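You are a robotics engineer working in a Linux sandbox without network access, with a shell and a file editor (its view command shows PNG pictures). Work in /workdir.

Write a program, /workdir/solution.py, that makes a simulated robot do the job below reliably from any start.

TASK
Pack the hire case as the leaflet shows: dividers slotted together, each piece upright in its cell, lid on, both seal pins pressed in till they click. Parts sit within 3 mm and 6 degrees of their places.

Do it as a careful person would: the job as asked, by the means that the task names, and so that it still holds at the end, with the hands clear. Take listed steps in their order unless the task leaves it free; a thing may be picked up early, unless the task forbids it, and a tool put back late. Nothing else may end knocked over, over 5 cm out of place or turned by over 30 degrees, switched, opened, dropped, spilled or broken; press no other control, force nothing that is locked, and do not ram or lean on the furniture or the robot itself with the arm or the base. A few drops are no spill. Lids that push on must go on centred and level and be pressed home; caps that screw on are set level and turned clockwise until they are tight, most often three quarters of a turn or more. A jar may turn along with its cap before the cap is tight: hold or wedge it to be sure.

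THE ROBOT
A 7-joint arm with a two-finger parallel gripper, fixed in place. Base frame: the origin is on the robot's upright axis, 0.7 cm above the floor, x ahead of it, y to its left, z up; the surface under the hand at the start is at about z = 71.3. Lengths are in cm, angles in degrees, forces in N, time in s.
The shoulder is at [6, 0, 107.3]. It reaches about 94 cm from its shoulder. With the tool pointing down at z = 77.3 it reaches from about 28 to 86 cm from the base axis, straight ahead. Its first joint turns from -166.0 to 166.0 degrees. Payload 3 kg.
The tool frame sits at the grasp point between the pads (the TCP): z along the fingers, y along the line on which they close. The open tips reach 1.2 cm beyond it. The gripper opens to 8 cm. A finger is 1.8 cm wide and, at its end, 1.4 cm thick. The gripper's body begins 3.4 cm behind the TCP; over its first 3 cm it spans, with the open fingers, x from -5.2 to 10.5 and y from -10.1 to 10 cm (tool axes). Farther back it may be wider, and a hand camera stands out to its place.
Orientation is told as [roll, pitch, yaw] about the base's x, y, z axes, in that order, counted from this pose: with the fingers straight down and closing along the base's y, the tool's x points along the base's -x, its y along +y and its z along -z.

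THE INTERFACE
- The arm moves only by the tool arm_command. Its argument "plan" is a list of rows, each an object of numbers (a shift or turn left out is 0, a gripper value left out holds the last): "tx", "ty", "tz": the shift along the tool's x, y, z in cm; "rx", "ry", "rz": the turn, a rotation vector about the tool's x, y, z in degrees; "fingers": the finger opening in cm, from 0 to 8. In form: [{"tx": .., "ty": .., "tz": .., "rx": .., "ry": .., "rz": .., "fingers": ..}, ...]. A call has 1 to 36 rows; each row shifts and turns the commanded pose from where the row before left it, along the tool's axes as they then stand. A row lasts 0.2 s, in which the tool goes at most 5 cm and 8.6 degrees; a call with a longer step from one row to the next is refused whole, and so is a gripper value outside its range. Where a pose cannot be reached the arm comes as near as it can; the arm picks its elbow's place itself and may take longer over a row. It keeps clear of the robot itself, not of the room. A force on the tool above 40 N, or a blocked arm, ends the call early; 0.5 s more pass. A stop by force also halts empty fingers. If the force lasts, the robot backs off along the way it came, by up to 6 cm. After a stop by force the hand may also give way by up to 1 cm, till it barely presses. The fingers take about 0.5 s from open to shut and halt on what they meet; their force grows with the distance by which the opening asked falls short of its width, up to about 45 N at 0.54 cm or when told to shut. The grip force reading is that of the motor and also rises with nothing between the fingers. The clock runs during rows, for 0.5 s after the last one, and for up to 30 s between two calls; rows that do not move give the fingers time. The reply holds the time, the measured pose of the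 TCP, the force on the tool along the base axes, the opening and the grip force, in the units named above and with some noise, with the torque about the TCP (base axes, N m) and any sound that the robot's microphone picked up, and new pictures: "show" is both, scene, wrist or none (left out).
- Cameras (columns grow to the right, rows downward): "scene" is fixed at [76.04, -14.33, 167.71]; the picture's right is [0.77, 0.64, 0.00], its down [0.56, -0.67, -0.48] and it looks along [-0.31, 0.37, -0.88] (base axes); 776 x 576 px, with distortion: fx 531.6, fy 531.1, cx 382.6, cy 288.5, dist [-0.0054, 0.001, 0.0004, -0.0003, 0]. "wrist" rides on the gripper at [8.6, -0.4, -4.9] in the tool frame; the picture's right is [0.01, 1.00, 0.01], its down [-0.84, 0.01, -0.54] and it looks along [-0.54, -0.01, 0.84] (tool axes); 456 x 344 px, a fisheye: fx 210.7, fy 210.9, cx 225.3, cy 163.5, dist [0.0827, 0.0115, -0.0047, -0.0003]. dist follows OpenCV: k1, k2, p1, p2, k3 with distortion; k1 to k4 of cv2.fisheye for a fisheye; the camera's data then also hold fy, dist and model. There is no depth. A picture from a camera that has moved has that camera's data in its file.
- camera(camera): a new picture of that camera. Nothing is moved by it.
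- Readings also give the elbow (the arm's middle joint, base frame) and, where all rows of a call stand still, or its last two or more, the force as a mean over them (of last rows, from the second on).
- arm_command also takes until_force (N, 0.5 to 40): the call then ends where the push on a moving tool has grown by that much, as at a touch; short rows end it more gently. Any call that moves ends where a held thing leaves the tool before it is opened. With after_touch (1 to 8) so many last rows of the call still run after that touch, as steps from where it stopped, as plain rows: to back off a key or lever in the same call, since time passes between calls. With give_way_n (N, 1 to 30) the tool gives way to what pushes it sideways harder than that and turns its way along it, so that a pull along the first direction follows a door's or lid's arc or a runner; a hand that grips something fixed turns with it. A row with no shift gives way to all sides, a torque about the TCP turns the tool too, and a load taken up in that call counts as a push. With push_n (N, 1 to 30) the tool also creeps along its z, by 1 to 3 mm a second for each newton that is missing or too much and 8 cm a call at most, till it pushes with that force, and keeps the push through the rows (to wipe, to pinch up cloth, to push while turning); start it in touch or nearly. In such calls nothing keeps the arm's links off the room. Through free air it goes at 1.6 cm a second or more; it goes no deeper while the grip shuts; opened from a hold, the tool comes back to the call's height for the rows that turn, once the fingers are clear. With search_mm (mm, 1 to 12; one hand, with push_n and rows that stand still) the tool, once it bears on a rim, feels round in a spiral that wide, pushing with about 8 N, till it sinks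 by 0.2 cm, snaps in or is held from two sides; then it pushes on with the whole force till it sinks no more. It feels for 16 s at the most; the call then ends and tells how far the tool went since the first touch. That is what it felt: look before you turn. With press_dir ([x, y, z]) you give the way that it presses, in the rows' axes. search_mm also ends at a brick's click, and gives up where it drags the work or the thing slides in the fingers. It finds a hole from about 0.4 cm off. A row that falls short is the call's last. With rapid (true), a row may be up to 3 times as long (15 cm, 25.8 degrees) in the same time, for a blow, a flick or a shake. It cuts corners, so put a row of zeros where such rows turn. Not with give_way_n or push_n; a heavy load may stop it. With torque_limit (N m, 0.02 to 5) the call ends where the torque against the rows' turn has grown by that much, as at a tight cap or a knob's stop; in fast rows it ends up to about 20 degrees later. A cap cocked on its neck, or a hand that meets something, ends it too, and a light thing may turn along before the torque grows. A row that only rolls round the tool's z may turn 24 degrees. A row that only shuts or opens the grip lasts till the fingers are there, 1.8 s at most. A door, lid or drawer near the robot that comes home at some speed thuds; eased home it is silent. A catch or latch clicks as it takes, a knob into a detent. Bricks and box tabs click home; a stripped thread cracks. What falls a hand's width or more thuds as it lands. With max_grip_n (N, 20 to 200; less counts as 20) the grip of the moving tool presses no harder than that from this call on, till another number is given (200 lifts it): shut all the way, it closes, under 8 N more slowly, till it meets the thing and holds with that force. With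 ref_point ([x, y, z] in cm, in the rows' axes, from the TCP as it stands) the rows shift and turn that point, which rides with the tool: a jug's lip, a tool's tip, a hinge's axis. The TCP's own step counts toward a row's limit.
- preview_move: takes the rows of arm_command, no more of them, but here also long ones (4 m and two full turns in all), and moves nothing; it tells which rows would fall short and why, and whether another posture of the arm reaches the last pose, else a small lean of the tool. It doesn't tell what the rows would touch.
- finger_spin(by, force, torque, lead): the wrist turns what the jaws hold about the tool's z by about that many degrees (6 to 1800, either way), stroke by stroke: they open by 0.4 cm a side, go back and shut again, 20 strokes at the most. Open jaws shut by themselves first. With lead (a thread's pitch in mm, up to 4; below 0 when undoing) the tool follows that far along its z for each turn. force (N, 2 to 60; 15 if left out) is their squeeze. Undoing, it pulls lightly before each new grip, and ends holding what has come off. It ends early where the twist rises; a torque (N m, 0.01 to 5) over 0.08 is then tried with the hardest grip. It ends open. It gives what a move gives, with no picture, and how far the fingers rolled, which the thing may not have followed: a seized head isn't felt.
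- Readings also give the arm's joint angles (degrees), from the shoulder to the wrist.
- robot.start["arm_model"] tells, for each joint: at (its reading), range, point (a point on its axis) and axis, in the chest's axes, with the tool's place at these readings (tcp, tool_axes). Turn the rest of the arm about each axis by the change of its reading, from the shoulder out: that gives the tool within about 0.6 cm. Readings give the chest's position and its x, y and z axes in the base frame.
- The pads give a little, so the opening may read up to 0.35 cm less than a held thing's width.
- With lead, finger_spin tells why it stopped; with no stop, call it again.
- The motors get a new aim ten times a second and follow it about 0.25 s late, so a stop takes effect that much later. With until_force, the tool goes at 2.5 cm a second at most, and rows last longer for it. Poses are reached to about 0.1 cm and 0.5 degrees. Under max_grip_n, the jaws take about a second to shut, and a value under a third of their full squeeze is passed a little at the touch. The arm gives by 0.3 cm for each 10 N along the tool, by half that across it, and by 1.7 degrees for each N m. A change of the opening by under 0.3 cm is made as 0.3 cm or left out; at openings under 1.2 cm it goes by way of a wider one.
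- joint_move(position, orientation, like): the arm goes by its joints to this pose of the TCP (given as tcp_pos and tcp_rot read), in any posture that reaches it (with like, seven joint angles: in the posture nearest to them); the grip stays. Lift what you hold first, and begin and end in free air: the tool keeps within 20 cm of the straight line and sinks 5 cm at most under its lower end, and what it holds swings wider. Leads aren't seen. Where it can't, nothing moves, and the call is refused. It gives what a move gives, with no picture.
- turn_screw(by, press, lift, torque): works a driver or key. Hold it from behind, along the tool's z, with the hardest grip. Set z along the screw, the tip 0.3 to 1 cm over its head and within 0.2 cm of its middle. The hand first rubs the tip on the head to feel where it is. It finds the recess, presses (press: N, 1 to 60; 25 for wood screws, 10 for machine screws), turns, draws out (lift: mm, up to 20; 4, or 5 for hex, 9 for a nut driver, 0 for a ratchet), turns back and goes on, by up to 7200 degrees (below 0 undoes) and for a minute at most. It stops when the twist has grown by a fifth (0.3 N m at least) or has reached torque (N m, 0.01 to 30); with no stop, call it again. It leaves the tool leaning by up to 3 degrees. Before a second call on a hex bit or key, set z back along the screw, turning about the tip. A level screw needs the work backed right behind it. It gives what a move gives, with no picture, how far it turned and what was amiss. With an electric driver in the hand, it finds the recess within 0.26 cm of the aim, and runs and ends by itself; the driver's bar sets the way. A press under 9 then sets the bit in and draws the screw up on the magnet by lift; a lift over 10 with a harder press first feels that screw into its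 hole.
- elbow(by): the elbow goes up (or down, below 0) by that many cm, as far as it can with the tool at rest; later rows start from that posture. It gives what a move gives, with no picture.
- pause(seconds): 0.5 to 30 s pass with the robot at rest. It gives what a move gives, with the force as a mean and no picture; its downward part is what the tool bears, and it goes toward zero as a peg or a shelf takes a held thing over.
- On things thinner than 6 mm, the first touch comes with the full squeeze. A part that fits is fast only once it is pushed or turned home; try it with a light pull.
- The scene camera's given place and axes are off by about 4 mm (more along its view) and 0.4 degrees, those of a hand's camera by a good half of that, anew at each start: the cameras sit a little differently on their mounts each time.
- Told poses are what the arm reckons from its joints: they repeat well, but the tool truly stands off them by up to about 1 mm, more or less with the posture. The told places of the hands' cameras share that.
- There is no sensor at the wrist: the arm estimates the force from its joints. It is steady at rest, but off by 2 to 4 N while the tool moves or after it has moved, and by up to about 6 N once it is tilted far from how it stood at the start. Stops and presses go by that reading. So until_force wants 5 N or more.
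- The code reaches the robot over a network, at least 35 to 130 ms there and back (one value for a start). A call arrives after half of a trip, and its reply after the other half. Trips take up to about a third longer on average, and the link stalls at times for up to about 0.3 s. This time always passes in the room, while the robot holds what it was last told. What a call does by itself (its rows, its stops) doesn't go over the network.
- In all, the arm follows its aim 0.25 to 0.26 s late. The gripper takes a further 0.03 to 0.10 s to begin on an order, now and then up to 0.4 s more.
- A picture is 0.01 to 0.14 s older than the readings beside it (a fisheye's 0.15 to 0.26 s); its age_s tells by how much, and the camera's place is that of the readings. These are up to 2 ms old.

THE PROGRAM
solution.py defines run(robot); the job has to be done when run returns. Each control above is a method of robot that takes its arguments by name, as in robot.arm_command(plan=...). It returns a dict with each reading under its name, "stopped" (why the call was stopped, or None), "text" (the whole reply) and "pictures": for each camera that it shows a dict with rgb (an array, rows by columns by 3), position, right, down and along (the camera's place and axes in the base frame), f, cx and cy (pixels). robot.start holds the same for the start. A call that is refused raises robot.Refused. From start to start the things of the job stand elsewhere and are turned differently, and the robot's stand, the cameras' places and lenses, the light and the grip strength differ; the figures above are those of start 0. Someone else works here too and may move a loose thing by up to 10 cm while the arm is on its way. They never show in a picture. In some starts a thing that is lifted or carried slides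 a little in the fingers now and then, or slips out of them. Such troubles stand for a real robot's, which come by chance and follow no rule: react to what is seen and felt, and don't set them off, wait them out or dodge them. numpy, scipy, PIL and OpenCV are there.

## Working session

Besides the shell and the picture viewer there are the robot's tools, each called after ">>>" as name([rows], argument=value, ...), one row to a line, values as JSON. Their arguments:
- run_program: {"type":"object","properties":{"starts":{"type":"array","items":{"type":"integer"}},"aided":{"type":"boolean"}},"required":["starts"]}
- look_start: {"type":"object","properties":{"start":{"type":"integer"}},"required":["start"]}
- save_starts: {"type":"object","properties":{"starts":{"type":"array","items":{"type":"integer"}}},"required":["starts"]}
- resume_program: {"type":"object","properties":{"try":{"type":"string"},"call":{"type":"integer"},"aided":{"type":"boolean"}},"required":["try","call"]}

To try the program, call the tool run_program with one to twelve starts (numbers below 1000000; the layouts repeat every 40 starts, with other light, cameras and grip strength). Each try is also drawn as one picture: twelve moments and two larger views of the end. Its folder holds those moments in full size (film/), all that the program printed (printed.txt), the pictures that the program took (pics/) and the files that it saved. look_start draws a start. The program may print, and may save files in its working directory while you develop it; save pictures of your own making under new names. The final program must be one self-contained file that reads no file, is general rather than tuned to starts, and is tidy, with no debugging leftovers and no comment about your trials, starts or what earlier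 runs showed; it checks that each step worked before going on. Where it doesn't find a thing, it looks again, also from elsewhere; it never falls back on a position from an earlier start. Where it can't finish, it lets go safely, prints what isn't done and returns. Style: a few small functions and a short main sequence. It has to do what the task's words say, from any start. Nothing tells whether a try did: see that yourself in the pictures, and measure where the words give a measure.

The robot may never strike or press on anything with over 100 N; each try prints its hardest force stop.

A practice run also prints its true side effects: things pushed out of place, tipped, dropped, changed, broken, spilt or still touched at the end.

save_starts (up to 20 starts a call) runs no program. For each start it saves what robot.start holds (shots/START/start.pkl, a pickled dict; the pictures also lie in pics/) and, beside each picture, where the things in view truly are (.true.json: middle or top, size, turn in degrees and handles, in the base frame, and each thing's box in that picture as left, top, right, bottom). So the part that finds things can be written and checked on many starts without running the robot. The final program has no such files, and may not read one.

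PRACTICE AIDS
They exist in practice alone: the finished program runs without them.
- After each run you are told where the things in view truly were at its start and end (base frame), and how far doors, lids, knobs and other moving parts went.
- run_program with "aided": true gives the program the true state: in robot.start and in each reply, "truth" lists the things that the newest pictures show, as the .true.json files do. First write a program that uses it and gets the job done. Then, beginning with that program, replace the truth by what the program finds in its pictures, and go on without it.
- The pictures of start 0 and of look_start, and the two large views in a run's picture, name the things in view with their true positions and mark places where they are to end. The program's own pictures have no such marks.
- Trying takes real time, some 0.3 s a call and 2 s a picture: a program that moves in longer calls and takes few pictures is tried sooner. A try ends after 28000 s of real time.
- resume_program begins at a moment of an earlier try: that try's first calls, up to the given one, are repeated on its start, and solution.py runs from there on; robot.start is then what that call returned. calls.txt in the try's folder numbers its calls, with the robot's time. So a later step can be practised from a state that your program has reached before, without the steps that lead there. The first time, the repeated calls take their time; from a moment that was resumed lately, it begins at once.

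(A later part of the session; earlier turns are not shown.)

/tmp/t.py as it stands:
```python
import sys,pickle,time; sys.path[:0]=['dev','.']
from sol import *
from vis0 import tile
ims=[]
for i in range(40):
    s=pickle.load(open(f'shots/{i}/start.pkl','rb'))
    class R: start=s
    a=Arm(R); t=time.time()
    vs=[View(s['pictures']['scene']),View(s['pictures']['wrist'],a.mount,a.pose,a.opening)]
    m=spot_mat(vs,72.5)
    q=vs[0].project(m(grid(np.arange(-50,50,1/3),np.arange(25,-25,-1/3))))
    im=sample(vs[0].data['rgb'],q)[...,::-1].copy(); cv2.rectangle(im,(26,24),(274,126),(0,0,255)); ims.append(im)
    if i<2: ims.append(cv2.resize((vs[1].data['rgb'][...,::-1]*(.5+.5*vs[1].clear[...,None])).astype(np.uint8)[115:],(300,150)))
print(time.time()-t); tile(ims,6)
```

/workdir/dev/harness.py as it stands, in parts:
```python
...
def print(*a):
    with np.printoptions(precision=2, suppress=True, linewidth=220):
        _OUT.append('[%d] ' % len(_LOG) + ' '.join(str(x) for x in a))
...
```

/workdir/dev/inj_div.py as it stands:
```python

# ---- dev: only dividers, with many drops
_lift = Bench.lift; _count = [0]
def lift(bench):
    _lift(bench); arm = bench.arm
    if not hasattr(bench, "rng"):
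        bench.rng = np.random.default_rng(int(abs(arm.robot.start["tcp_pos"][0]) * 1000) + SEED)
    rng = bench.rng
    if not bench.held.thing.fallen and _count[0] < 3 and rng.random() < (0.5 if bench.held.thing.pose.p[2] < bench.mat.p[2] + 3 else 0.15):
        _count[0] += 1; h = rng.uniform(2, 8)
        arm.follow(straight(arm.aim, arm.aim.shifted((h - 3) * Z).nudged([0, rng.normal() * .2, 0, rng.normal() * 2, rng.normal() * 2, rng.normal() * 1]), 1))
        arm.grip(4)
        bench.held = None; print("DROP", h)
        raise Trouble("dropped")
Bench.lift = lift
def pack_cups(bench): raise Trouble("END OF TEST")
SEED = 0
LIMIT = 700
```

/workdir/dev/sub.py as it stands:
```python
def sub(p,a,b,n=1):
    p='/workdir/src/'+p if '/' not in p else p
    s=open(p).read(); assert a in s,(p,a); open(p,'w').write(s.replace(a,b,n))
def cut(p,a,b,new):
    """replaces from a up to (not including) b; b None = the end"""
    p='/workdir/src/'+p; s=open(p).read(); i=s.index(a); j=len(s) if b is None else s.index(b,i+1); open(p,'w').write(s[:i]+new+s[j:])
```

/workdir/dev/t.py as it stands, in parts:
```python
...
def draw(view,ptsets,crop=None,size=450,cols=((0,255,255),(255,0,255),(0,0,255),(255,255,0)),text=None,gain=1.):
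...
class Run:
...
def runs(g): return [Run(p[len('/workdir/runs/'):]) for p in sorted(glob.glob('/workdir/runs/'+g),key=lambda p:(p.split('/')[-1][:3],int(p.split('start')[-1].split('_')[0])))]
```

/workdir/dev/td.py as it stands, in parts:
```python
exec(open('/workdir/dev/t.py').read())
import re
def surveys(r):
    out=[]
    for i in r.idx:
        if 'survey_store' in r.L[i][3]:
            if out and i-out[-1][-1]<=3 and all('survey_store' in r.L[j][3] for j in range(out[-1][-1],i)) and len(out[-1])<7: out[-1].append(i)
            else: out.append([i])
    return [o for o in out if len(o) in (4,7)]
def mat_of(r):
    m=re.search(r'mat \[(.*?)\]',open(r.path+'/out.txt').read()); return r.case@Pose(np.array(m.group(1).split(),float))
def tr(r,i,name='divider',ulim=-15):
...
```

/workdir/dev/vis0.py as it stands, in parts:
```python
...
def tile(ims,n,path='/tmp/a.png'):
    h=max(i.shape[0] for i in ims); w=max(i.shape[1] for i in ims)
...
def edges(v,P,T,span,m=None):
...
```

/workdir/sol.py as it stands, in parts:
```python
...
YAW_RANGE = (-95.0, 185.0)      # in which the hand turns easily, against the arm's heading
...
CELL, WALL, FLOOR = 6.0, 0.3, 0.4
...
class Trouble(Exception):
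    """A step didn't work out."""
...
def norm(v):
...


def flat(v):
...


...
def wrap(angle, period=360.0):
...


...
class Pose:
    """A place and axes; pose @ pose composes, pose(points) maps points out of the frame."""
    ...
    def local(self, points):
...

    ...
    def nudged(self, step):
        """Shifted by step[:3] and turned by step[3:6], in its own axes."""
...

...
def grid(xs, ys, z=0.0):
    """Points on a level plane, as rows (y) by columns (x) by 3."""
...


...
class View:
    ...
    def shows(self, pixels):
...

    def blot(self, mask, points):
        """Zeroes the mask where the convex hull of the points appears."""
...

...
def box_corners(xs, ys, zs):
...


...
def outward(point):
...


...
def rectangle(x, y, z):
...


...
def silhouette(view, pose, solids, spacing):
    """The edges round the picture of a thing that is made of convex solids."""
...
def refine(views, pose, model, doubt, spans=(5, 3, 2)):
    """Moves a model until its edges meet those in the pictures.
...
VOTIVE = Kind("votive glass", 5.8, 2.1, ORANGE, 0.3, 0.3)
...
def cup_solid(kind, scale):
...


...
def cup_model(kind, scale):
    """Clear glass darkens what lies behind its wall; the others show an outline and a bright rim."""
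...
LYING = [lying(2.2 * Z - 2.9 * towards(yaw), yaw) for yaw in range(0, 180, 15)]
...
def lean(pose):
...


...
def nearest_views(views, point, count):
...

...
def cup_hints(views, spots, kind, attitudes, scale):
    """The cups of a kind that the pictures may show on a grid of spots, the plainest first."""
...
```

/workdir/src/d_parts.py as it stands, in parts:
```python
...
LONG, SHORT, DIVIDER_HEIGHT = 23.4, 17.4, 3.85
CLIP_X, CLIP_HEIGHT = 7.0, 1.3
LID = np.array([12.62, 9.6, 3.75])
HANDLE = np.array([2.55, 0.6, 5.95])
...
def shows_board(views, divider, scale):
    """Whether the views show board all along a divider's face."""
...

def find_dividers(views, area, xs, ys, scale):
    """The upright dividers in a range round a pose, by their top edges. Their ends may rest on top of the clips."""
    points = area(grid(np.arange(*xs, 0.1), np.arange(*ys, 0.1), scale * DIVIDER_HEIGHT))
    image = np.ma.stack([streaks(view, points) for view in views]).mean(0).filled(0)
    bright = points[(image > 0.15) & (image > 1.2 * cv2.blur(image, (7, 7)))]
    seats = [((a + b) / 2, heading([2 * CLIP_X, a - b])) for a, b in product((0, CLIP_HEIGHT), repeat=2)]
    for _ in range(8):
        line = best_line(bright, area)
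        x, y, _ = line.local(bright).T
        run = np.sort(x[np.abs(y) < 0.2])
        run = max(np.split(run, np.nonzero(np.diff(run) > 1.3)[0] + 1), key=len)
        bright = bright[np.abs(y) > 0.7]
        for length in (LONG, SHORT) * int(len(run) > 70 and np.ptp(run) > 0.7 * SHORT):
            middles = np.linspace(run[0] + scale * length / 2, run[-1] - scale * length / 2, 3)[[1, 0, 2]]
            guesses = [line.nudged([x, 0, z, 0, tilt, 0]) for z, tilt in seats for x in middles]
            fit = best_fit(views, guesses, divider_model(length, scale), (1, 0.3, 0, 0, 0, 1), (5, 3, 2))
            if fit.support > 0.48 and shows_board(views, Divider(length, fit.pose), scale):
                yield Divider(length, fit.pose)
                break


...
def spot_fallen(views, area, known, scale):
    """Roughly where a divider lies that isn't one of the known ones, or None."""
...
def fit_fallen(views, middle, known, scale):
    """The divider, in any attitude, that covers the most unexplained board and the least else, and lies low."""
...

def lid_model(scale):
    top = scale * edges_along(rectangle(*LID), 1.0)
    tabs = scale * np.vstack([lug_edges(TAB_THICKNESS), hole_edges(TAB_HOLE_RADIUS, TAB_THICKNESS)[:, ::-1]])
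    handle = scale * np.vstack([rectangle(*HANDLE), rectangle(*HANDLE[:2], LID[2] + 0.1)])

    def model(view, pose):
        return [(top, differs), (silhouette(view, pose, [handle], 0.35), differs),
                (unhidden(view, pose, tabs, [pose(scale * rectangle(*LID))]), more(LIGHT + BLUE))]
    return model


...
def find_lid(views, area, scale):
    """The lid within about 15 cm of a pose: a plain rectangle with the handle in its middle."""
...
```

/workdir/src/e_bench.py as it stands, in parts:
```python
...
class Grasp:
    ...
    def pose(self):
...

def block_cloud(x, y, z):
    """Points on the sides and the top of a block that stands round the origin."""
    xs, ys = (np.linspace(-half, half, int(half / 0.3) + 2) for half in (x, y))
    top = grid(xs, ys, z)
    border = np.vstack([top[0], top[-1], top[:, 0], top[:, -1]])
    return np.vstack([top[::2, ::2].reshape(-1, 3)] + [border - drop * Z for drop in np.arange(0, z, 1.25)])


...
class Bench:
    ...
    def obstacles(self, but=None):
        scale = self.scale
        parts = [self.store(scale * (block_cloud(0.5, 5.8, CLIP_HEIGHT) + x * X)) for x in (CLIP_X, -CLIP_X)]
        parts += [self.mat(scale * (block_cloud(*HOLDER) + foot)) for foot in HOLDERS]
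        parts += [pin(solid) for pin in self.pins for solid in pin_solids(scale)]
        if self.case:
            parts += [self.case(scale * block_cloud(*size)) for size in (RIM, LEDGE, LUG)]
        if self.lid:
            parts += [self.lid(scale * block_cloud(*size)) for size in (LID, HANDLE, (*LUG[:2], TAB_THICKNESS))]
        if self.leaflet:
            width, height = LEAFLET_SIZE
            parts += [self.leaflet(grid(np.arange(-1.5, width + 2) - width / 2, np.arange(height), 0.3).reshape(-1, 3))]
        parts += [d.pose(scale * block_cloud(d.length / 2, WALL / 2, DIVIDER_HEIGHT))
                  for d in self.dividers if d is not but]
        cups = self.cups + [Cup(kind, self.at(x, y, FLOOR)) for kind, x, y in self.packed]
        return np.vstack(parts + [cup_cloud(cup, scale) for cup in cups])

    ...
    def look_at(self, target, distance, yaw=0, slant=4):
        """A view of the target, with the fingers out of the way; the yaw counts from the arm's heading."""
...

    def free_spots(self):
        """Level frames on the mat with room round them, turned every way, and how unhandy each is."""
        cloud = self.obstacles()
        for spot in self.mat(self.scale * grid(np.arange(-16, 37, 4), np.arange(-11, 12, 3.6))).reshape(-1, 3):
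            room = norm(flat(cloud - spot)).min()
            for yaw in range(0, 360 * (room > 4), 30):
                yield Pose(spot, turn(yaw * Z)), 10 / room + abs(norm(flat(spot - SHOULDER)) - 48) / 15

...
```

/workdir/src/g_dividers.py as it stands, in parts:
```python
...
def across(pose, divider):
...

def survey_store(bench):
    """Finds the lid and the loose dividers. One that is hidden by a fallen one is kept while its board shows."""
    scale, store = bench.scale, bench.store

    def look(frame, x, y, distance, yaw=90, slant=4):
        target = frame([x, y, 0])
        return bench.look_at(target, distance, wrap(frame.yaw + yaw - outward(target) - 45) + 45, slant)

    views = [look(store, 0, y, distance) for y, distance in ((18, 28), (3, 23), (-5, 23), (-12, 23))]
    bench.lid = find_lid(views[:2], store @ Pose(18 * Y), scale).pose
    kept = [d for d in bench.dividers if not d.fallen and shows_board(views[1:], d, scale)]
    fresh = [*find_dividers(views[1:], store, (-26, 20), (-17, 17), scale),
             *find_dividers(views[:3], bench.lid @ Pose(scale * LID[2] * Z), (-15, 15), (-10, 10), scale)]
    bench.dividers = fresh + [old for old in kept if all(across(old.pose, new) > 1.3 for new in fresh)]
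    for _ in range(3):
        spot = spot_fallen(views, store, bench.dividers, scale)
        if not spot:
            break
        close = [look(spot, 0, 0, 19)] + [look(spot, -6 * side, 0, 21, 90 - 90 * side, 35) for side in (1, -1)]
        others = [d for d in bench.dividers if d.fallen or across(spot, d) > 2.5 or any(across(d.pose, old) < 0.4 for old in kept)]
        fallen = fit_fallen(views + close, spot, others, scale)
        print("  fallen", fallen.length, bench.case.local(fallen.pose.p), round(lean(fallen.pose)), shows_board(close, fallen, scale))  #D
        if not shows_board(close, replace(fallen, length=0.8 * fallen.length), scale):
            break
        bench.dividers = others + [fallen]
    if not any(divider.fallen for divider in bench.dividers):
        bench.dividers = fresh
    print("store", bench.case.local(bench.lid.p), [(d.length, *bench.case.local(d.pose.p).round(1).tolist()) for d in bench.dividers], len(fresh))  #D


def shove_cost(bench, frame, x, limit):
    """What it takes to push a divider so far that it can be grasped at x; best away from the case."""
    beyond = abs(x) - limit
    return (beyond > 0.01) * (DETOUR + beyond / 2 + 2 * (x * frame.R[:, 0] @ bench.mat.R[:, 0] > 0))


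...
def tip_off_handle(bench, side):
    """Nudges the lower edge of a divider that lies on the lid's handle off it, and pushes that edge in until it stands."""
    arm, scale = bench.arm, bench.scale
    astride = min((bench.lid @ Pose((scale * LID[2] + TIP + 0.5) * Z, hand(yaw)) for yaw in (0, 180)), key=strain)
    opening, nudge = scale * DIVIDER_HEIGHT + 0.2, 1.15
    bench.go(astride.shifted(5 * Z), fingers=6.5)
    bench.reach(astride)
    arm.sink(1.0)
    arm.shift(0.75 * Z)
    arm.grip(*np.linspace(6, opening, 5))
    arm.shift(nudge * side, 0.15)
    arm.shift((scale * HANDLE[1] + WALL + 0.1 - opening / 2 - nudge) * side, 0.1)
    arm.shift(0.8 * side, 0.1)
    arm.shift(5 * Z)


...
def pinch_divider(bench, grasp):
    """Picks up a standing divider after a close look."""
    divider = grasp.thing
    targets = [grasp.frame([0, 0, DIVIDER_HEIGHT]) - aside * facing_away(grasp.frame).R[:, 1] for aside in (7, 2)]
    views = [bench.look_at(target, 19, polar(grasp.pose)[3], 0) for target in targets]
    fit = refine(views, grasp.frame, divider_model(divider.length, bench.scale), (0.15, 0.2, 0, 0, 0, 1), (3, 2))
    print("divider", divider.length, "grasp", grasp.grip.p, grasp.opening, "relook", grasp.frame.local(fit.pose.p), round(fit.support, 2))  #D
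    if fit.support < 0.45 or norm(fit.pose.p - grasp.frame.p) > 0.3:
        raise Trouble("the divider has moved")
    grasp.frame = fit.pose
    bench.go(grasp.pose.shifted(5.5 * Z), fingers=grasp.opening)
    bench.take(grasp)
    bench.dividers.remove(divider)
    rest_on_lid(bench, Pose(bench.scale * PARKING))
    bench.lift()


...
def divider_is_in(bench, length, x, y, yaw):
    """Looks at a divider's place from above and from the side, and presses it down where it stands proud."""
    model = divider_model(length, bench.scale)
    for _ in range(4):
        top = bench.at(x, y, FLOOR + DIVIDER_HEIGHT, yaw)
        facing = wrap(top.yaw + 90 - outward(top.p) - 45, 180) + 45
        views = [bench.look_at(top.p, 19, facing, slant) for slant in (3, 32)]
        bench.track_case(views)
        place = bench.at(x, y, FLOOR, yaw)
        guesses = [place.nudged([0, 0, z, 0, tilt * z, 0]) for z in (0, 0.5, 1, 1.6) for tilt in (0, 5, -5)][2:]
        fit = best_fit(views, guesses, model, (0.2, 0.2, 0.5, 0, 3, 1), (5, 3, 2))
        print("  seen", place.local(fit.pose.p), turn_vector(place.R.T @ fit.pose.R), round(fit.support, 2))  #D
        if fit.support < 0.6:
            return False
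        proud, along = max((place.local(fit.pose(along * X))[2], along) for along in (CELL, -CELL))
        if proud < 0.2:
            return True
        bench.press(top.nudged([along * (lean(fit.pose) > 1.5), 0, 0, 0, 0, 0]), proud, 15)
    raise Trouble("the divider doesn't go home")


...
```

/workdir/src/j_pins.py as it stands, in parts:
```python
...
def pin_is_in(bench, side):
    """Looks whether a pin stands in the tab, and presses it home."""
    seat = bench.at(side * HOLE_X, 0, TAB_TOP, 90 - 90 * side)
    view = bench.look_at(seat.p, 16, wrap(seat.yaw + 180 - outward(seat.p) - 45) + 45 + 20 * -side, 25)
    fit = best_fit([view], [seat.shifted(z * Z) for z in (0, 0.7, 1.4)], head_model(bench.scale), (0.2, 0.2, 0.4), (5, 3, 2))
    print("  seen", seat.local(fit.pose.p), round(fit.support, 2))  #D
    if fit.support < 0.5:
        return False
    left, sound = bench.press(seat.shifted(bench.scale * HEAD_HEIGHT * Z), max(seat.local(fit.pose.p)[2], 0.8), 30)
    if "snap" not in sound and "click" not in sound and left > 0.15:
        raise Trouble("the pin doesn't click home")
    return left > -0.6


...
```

View /tmp/a.png

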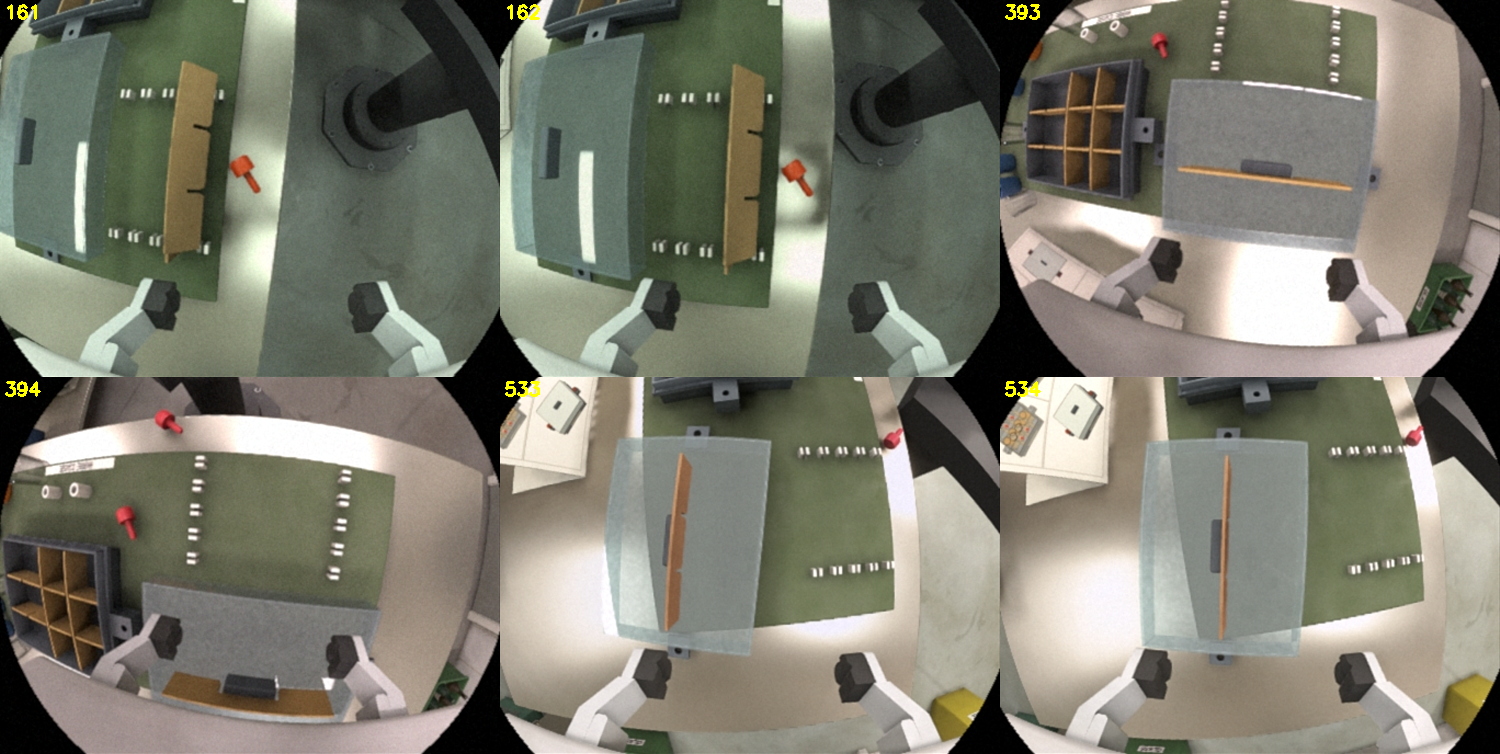

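```bash
cd /workdir
cat > /tmp/e.py <<'E'
exec(open('/workdir/dev/sub.py').read())
# denser cloud for fallen dividers
sub('e_bench.py','def block_cloud(x, y, z):','def block_cloud(x, y, z, rows=1.25):')
sub('e_bench.py','np.arange(0, z, 1.25)','np.arange(0, z, rows)')
sub('e_bench.py','block_cloud(d.length / 2, WALL / 2, DIVIDER_HEIGHT))','block_cloud(d.length / 2, WALL / 2, DIVIDER_HEIGHT, 0.32 if d.fallen else 1.25))')
# look helper
sub('e_bench.py','''    def free_spots(self):''','''    def look_along(self, frame, distance, slant=4, period=360):
        """A view of a frame's origin with the camera facing along its x or, with a period of 180, against it."""
        middle = np.mean(YAW_RANGE)
        return self.look_at(frame.p, distance, wrap(frame.yaw - outward(frame.p) - middle, period) + middle, slant)

    def free_spots(self):''')
cut('g_dividers.py','def survey_store','def shove_cost','''def survey_lid(bench):
    """Finds the lid. Returns views of it and the dividers that stand on it."""
    scale, area = bench.scale, bench.store.nudged([0, 18, 0, 0, 0, 90])
    bench.lid = find_lid([bench.look_along(area @ Pose(x * X), 28) for x in (0, -11)], area, scale).pose
    views = [bench.look_along(bench.lid @ Pose(y * Y), 26, period=180) for y in (7, -7)]
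    for view in views:
        view.blot(view.clear, bench.lid(scale * handle_solid()))
    top = bench.lid @ Pose(scale * LID[2] * Z)
    return views, list(find_dividers(views, top, (-15, 15), (-10, 10), scale, (0,)))


def survey_store(bench):
    """Finds the lid and the loose dividers. One that is hidden by a fallen one is kept while its board shows."""
    scale, store = bench.scale, bench.store
    lid_views, fresh = survey_lid(bench)
    views = [bench.look_along(store.nudged([0, y, 0, 0, 0, 90]), 23) for y in (3, -5, -12)]
    kept = [d for d in bench.dividers if not d.fallen and shows_board(views, d, scale)]
    fresh += find_dividers(views, store, (-26, 20), (-17, 17), scale, (0, CLIP_HEIGHT))
    bench.dividers = fresh + [old for old in kept if all(across(old.pose, new) > 1.3 for new in fresh)]
    for _ in range(3):
        spot = spot_fallen(lid_views + views, store, bench.dividers, scale)
        if not spot:
            break
        close = [bench.look_along(spot.nudged([x, 0, 0, 0, 0, yaw]), distance, slant)
                 for x, yaw, distance, slant in ((0, 90, 19, 4), (-6, 0, 21, 35), (6, 180, 21, 35))]
        others = [d for d in bench.dividers if d.fallen or across(spot, d) > 2.5 or any(across(d.pose, old) < 0.4 for old in kept)]
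        fallen = fit_fallen(lid_views + views + close, spot, others, scale)
        print("  fallen", fallen.length, bench.case.local(fallen.pose.p), round(lean(fallen.pose)), shows_board(close, fallen, scale))  #D
        if not shows_board(close, replace(fallen, length=0.8 * fallen.length), scale):
            break
        bench.dividers = others + [fallen]
    if not any(divider.fallen for divider in bench.dividers):
        bench.dividers = fresh
    print("store", bench.case.local(bench.lid.p), [(d.length, *bench.case.local(d.pose.p).round(1).tolist()) for d in bench.dividers], len(fresh))  #D


''')
sub('d_parts.py','''def find_dividers(views, area, xs, ys, scale):
    """The upright dividers in a range round a pose, by their top edges. Their ends may rest on top of the clips."""''','''def find_dividers(views, area, xs, ys, scale, rests):
    """The upright dividers in a range round a pose, by their top edges. Either end rests at one of the given heights."""''')
sub('d_parts.py','product((0, CLIP_HEIGHT), repeat=2)','product(rests, repeat=2)')
sub('d_parts.py','''def lid_model(scale):''','''def handle_solid():
    return np.vstack([rectangle(*HANDLE), rectangle(*HANDLE[:2], LID[2] + 0.1)])


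def lid_model(scale):''')
sub('d_parts.py','''    handle = scale * np.vstack([rectangle(*HANDLE), rectangle(*HANDLE[:2], LID[2] + 0.1)])
''','')
sub('d_parts.py','silhouette(view, pose, [handle], 0.35)','silhouette(view, pose, [scale * handle_solid()], 0.35)')
sub('g_dividers.py','- opening / 2 - nudge) * side, 0.1)','- opening / 2 - nudge) * side + 0.6 * Z, 0.1)')
sub('g_dividers.py','''    if fit.support < 0.45 or norm(fit.pose.p - grasp.frame.p) > 0.3:
        raise Trouble("the divider has moved")
''','''    divider.pose = fit.pose
    if fit.support < 0.55 or norm(fit.pose.p - grasp.frame.p) > 0.3:
        raise Trouble("the divider has moved")
''')
sub('g_dividers.py','''        facing = wrap(top.yaw + 90 - outward(top.p) - 45, 180) + 45
        views = [bench.look_at(top.p, 19, facing, slant) for slant in (3, 32)]
''','''        views = [bench.look_along(top.nudged([0, 0, 0, 0, 0, 90]), 19, slant, 180) for slant in (3, 32)]
''')
sub('j_pins.py','bench.look_at(seat.p, 16, wrap(seat.yaw + 180 - outward(seat.p) - 45) + 45 + 20 * -side, 25)','bench.look_along(seat.nudged([0, 0, 0, 0, 0, 180 - 20 * side]), 16, 25)')
E
python3 /tmp/e.py && dev/mk.sh dev/inj_div.py dev/harness.py && grep -h "^\[[0-9]*\] divider" runs/02[0-7]*/out.txt | awk '{print $NF}' | sort -n | head -20 | tr '\n' ' '; cat dev/tl.py; cat dev/inj.py
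```

```text
0.32 0.37 0.41 0.51 0.71 0.74 0.75 0.78 0.78 0.84 0.85 0.85 0.86 0.87 0.9 0.9 0.91 0.91 0.92 0.92 exec(open('/workdir/dev/t.py').read())
for r in sum((runs(g) for g in sys.argv[1:]),[]):
    sv=[j for j in r.idx if 'survey_cups' in r.L[j][3] and 'examine' not in r.L[j][3]]
    if not sv: continue
    s=r.scale; mat=r.case.nudged([-2.45*s,-4.32*s,0,0,0,0]); t=time.process_time()
    V=[r.view(j) for j in (sv[-6:] if '017' in r.path else sv[:6])]
    feet = r.case(grid(np.arange(-24, 54, 0.45), np.arange(-29, 26, 0.45), -0.2))
    C=[c for c in find_cups(V,feet,mat,s) if outside(*r.case.local(c.pose([0,0,3]))[:2], s * RIM) > 1]
    if '017' in r.path: C+=[c for k in KINDS for c in islice(cup_hints(V,feet,k,LYING,s),12) if all(apart(c.pose,o.pose)>3.8 for o in C if o.support>.4)]
    print(r.path[-11:],'%.0fs'%(time.process_time()-t),' | '.join(k.name[:2]+' '+' '.join(['%d'%(100*c.support)+('L(%d,%d)'%(*r.case.local(c.pose([0,0,3]))[:2],) if lean(c.pose)>45 else '') for c in C if c.kind is k][:8]) for k in (VOTIVE,POT,SHOT)),flush=True)

# ---- dev: drop injection
_lift = Bench.lift; _count = {}
def lift(bench):
    _lift(bench); arm = bench.arm; thing = bench.held.thing
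    if not hasattr(bench, "rng"):
        bench.rng = rng = np.random.default_rng(int(abs(arm.robot.start["tcp_pos"][0]) * 1000) + SEED)
        bench.when = {"div": [int(rng.integers(5))], "pin": [0, 3], **{k.name: [0] for k in KINDS}}
    rng = bench.rng
    key = "div" if isinstance(thing, Divider) else thing.kind.name if isinstance(thing, Cup) else "pin"
    n = _count[key] = _count.get(key, -1) + 1
    if n in bench.when[key]:
        h = rng.uniform(2, 8)
        if isinstance(thing, Cup):
            if lean(arm.aim) < 170 or not -12 < bench.case.local(arm.aim.p)[1] or polar(arm.aim)[1] > 75: return bench.when[key].append(n + 1)
            arm.feel(Pose(arm.aim.p - 0.3 * Z, min((arm.aim.R @ turn(a * Y) for a in (50, -45)), key=lambda R: stretch(Pose(arm.aim.p, R)))), step=1); arm.grip(8)
        else:
            arm.follow(straight(arm.aim, arm.aim.shifted((h - 3) * Z).nudged([0, rng.normal() * .2, 0, rng.normal() * 2, rng.normal() * 2, rng.normal() * 1]), 1))
            arm.grip(4)
        bench.held = None; print("DROP", key, n, h)
        raise Trouble("dropped")
Bench.lift = lift
SEED = 0
```

```bash
cd /workdir && grep -H "examined" runs/0[12]*/out.txt | cut -c6-170 | head -50
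```

```text
020_start13/out.txt:[205]   examined shot glass [ 36.   -15.36] 0 0.37 [(0, 40, 0.45), (88, -13, 0.17)]
020_start16/out.txt:[240]   examined sauce pot [42.48  6.24] 0 0.37 [(0, 49, 0.59), (99, -118, 0.33)]
020_start16/out.txt:[244]   examined shot glass [ 25.24 -23.  ] 9 0.36 [(9, -88, 0.43), (90, -30, 0.22)]
020_start16/out.txt:[333]   examined shot glass [-15.01   2.15] 90 0.35 [(0, 49, 0.17), (90, 106, 0.22)]
020_start16/out.txt:[336]   examined shot glass [-13.3    3.39] 90 0.25 [(0, 49, 0.23), (90, 4, 0.19)]
020_start16/out.txt:[360]   examined sauce pot [42.48  6.19] 0 0.37 [(0, 49, 0.58), (92, -171, 0.31)]
020_start16/out.txt:[363]   examined shot glass [ -7.94 -27.9 ] 0 0.33 [(0, 49, 0.17), (88, -43, 0.16)]
020_start16/out.txt:[367]   examined shot glass [ 51.6 -27.4] 0 0.29 [(96, -160, 0.14)]
020_start16/out.txt:[370]   examined shot glass [-15.01   1.7 ] 90 0.35 [(0, 49, 0.2), (91, 110, 0.25)]
020_start16/out.txt:[373]   examined shot glass [-4.74 25.49] 90 0.26 [(0, 49, 0.16), (94, -178, 0.19)]
020_start16/out.txt:[376]   examined shot glass [ -9.58 -28.9 ] 90 0.25 [(0, 49, 0.19), (88, 140, 0.16)]
020_start16/out.txt:[413]   examined sauce pot [42.46  6.23] 0 0.4 [(0, 49, 0.58), (105, 68, 0.34)]
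020_start16/out.txt:[416]   examined sauce pot [39.04 14.29] 90 0.41 [(11, 79, 0.56), (86, 77, 0.3)]
020_start16/out.txt:[419]   examined shot glass [ -7.17 -27.84] 0 0.3 [(0, 49, 0.13), (93, 50, 0.18)]
020_start16/out.txt:[422]   examined shot glass [-15.01   1.7 ] 90 0.39 [(0, 49, 0.23), (92, -38, 0.23)]
020_start16/out.txt:[425]   examined shot glass [-4.74 25.49] 90 0.24 [(0, 49, 0.13), (89, -175, 0.17)]
020_start16/out.txt:[428]   examined shot glass [-0.7  24.12] 90 0.24 [(89, 170, 0.23)]
020_start16/out.txt:[439]   examined sauce pot [42.45  6.27] 0 0.38 [(0, 49, 0.6), (104, 66, 0.32)]
020_start16/out.txt:[442]   examined shot glass [ -7.42 -27.75] 0 0.28 [(0, 49, 0.15), (90, 141, 0.19)]
020_start16/out.txt:[445]   examined shot glass [-15.01   1.7 ] 90 0.36 [(0, 49, 0.19), (92, -73, 0.27)]
020_start16/out.txt:[448]   examined shot glass [-0.7  24.12] 90 0.27 [(87, 169, 0.26)]
020_start16/out.txt:[451]   examined shot glass [ -6.93 -27.56] 90 0.25 [(0, 49, 0.14)]
020_start16/out.txt:[454]   examined shot glass [ -8.68 -26.2 ] 90 0.25 [(0, 49, 0.17)]
020_start16/out.txt:[465]   examined sauce pot [42.45  6.22] 0 0.38 [(0, 49, 0.58), (97, 0, 0.33)]
020_start16/out.txt:[468]   examined shot glass [ -8.99 -27.78] 0 0.31 [(0, 49, 0.17), (89, 143, 0.21)]
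020_start16/out.txt:[471]   examined shot glass [-13.19   0.47] 0 0.28 [(0, 49, 0.21), (94, -71, 0.2)]
020_start16/out.txt:[474]   examined shot glass [-15.01   1.7 ] 90 0.38 [(0, 49, 0.21), (93, -70, 0.23)]
020_start16/out.txt:[477]   examined shot glass [ 0.66 23.69] 90 0.27 [(88, 169, 0.22)]
020_start16/out.txt:[480]   examined shot glass [-1.15 24.12] 90 0.26 [(93, 170, 0.23)]
020_start17/out.txt:[209]   examined shot glass [13.55 14.69] 11 0.38 [(85, 91, 0.2)]
020_start17/out.txt:[212]   examined shot glass [-3.85 21.84] 90 0.39 [(0, 49, 0.14), (84, 170, 0.21)]
020_start17/out.txt:[215]   examined shot glass [ 0.65 21.39] 90 0.37 [(0, 49, 0.22), (95, 4, 0.21)]
020_start17/out.txt:[218]   examined shot glass [ 1.55 24.57] 90 0.32 [(0, 49, 0.13), (87, 21, 0.2)]
020_start17/out.txt:[221]   examined shot glass [-1.59 25.49] 90 0.3 [(0, 49, 0.19), (95, 146, 0.24)]
020_start17/out.txt:[224]   examined shot glass [ 46.67 -27.1 ] 90 0.29 [(0, 49, 0.18), (94, -139, 0.16)]
020_start17/out.txt:[227]   examined shot glass [ 46.64 -28.9 ] 90 0.27 [(0, 49, 0.14), (97, -178, 0.19)]
020_start17/out.txt:[230]   examined shot glass [17.3  25.47] 90 0.26 [(0, 49, 0.18), (86, -177, 0.26)]
020_start17/out.txt:[337]   examined shot glass [13.57 14.62] 10 0.39 [(82, 90, 0.18)]
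020_start17/out.txt:[340]   examined shot glass [ 0.2  21.39] 90 0.38 [(0, 49, 0.19), (91, -128, 0.21)]
020_start17/out.txt:[343]   examined shot glass [-2.95 21.42] 90 0.37 [(0, 49, 0.18), (93, -17, 0.2)]
020_start17/out.txt:[346]   examined shot glass [-1.15 25.02] 90 0.34 [(0, 49, 0.17), (92, 136, 0.23)]
020_start17/out.txt:[349]   examined shot glass [ 46.67 -25.75] 90 0.3 [(0, 49, 0.15), (94, -144, 0.14)]
020_start17/out.txt:[352]   examined shot glass [ 2.01 24.97] 90 0.3 [(0, 49, 0.13), (85, 21, 0.24)]
020_start17/out.txt:[363]   examined shot glass [13.55 14.66] 11 0.38 [(87, 87, 0.2)]
020_start17/out.txt:[366]   examined shot glass [-3.85 21.84] 90 0.39 [(0, 49, 0.16), (93, -8, 0.19)]
020_start17/out.txt:[369]   examined shot glass [-2.05 21.42] 90 0.37 [(0, 49, 0.15), (90, 168, 0.22)]
020_start17/out.txt:[372]   examined shot glass [ 0.2  21.39] 90 0.36 [(0, 49, 0.17), (95, -178, 0.2)]
020_start17/out.txt:[375]   examined shot glass [-1.15 25.02] 90 0.33 [(0, 49, 0.15), (91, 138, 0.24)]
020_start17/out.txt:[378]   examined shot glass [ 2.01 25.42] 90 0.32 [(0, 49, 0.18), (92, -175, 0.23)]
020_start17/out.txt:[381]   examined shot glass [ 46.64 -28.9 ] 90 0.32 [(0, 49, 0.15), (76, -1, 0.17)]
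```

```bash
cd /workdir && grep -H "examined" runs/021*/out.txt | cut -c6-170 | head -20; cat > dev/slips.py <<'E'
exec(open('/workdir/dev/td.py').read())
for g in sys.argv[1:]:
  for p in sorted(glob.glob('/workdir/runs/'+g)):
    if not os.path.exists(p+'/log.pkl') or not os.path.exists(p+'/cal.pkl'): continue
    r=Run(p[14:])
    for i,l in enumerate(r.L):
        if 'left the tool' in l[2].get('text',''):
            tcp=np.array(l[2]['tcp_pos'])
            j=min(i+6,len(r.L)-1)
            T=[t for k in range(i+1,j) for t in (r.L[k][2].get('truth') or [])]
            kind=[w for w in ('divider','cup','lid','pin') if 'bring_'+w in l[3]]
            names={'divider':['divider'],'cup':['glass','pot'],'lid':['lid'],'pin':['pin']}[kind[0]] if kind else ['']
            T=[t for t in T if any(n in t['name'] for n in names) and 'centre' in t]
            t=min(T[::-1],key=lambda t:norm(flat(t['centre']-tcp))) if T else None
            print(p[14:],i,'/'.join(l[3].split('/')[2:-1])[-55:],r.case.local(tcp).round(1),l[2].get('heard'),t and (t['name'],r.case.local(np.array(t['centre'])).round(1),t.get('tilt')))
E
python3 dev/slips.py '01[2-9]*' '02*'
```

```text
021_start25/out.txt:[189]   examined votive glass [26.36 -0.11] 90 0.66 [(0, 51, 0.1), (88, 121, 0.49)]
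012_start3 194 pack_cup/look_from [18.8 -0.4 15. ] None ('shot glass', array([20.5, -1.6,  3. ]), 0)
015_start6 136 bring_cup/take_cup/shift/follow [ 43.1 -16.7   7.1] None ('votive glass', array([ 42.9, -17. ,   2.7]), 10)
015_start6 316 bring_cup/look_from/follow [27.5 14.7 14.9] None ('sauce pot', array([36.4, 19. ,  1.5]), 88)
016_start21 163 bring_cup/look_from/follow [  4.8 -17.   13.8] None ('votive glass', array([  4.7, -16.8,   3. ]), 0)
016_start21 438 bring_pin/look_from/follow [27.8 -6.3 14.9] thud None
016_start21 454 bring_pin/take_pin/lay_out_pin/move_pin/go/follow [27.9 -6.5 14.9] thud None
016_start27 219 bring_cup/look_from/follow [ 40.8 -19.4  14.6] None ('shot glass', array([ 42.5, -19.8,   2.3]), 0)
016_start27 463 bring_pin/look_from/follow [27.2 -6.4  5.2] None None
016_start27 500 ake_pin/lay_out_pin/move_pin/set_down/lower/feel/follow [27.7 -6.3  2.8] None None
016_start27 541 bring_pin/take_pin/lay_out_pin/move_pin/go/follow [27.6 -6.5 14.9] thud None
016_start3 112 bring_divider/<genexpr>/insert_divider/look_from/follow [-31.5 -14.9  13.7] None ('short divider', array([-31.7, -14.9,   2.8]), 6)
016_start37 49 bring_divider/<genexpr>/insert_divider/look_from/follow [-27.4 -11.3  13. ] None ('long divider', array([-28. ,  -9.4,   1.5]), 90)
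020_start16 319 bring_cup/take_cup/lift/lift/feel/follow [ 25.4 -23.1   8.2] None ('sauce pot', array([ 37.1, -22.5,   2.2]), 0)
021_start13 145 ing_divider/take_divider/raise_divider/let_go/go/follow [-19.8   4.4  14.3] thud ('long divider', array([-29.6,   6.4,   3.9]), 90)
021_start13 325 ivider/take_divider/raise_divider/lift/lift/feel/follow [-20.7   6.4   6. ] None ('long divider', array([-29.9,   6.2,   3.9]), 90)
021_start7 176 bring_divider/take_divider/raise_divider/shift/follow [-34.8  -0.4   5.2] None ('long divider', array([-30.7,  -0.1,  14. ]), 90)
```

```bash
cd /workdir && cat > /tmp/a.py <<'E'
exec(open('/workdir/dev/td.py').read())
r=Run('021_start25'); s=r.scale; mat=mat_of(r)
ex=[i for i in r.idx if 'examine_cup' in r.L[i][3]]; print(ex)
V=[r.view(i) for i in ex[:3]]
middle=r.case([26.36,-.11,0])
h=next(cup_hints(V,middle+grid(*[np.arange(-3,3,.3)]*2),VOTIVE,LYING,s))
fits=[refine(V,g,cup_model(VOTIVE,s),(0.6, 0.6, 0.3, 7, 7), (6, 4, 3, 2)) for g in (h.pose,h.pose.nudged([0,0,s*5.8,180,0,0]))]
for f in fits: print(r.case.local(f.pose.p),lean(f.pose),f.support)
ims=[draw(v,[f.pose(cup_solid(VOTIVE,s)) for f in fits],True,400) for v in V]
for r in runs('017*'):
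    sv=[j for j in r.idx if 'survey_cups' in r.L[j][3]][-6:]
    if not sv: continue
    T={}
    for j in sv:
        for t in r.L[j][2]['truth']:
            if ('glass' in t['name'] or 'pot' in t['name']) and t.get('tilt',0)>45: T[tuple(np.round(t['centre']))]=t
    for t in T.values():
        c=np.array(t['centre']); v=nearest_views([r.view(j) for j in sv],c,1)[0]
        print(r.path,t['name'],r.case.local(c).round(1),t['tilt'])
        ims.append(draw(v,[],c+box_corners(*[(-3,3)]*3),400,text=t['name']))
tile(ims[:12],4)
E
python3 /tmp/a.py
```

```text
[186, 187, 188]
[28.317 -3.137  2.26 ] 88.39645753632892 0.47643979057591623
[25.126  2.133  2.178] 88.61926377023369 0.5026178010471204
/workdir/runs/017_start1 shot glass [ 44.1 -15.9   1.5] 86
/workdir/runs/017_start1 votive glass [ 36.4 -83.  -70.4] 88
/workdir/runs/017_start1 sauce pot [46.1 -2.2  1.5] 87
/workdir/runs/017_start2 shot glass [37.3  0.9  2. ] 86
/workdir/runs/017_start2 sauce pot [ 42.8 -16.    1.4] 88
/workdir/runs/017_start7 shot glass [ 33.9 -20.1   2. ] 87
/workdir/runs/017_start7 votive glass [33.5 -3.7  2.2] 90
/workdir/runs/017_start9 sauce pot [ 10.6 -14.8   2. ] 88
/workdir/runs/017_start13 shot glass [ 25.5 -12.8   2.1] 86
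/workdir/runs/017_start13 sauce pot [ 43.8 -16.5   1.5] 86
/workdir/runs/017_start15 shot glass [54.1 -8.7  1.5] 88
/workdir/runs/017_start15 votive glass [ 27.6  -7.3 -70.4] 90
/workdir/runs/017_start16 votive glass [ 18.1 -13.6   2.1] 90
/workdir/runs/017_start17 shot glass [ 29.1 -12.8   2.2] 86
/workdir/runs/017_start17 votive glass [ 19.6 -14.    2.2] 90
/workdir/runs/017_start17 sauce pot [ 38.8 -15.2   2.1] 88
/workdir/runs/017_start18 shot glass [ 31.2 -13.3   2.1] 88
/workdir/runs/017_start18 votive glass [ 41.5 -19.6   1.6] 88
/workdir/runs/017_start18 sauce pot [-13.1 -16.3   2. ] 88
/workdir/runs/017_start25 shot glass [-15.8 -25.4 -70.6] 88
/workdir/runs/017_start25 votive glass [24.8 -0.3  2.1] 88
/workdir/runs/017_start25 sauce pot [ 22.8 -18.6   2. ] 88
```

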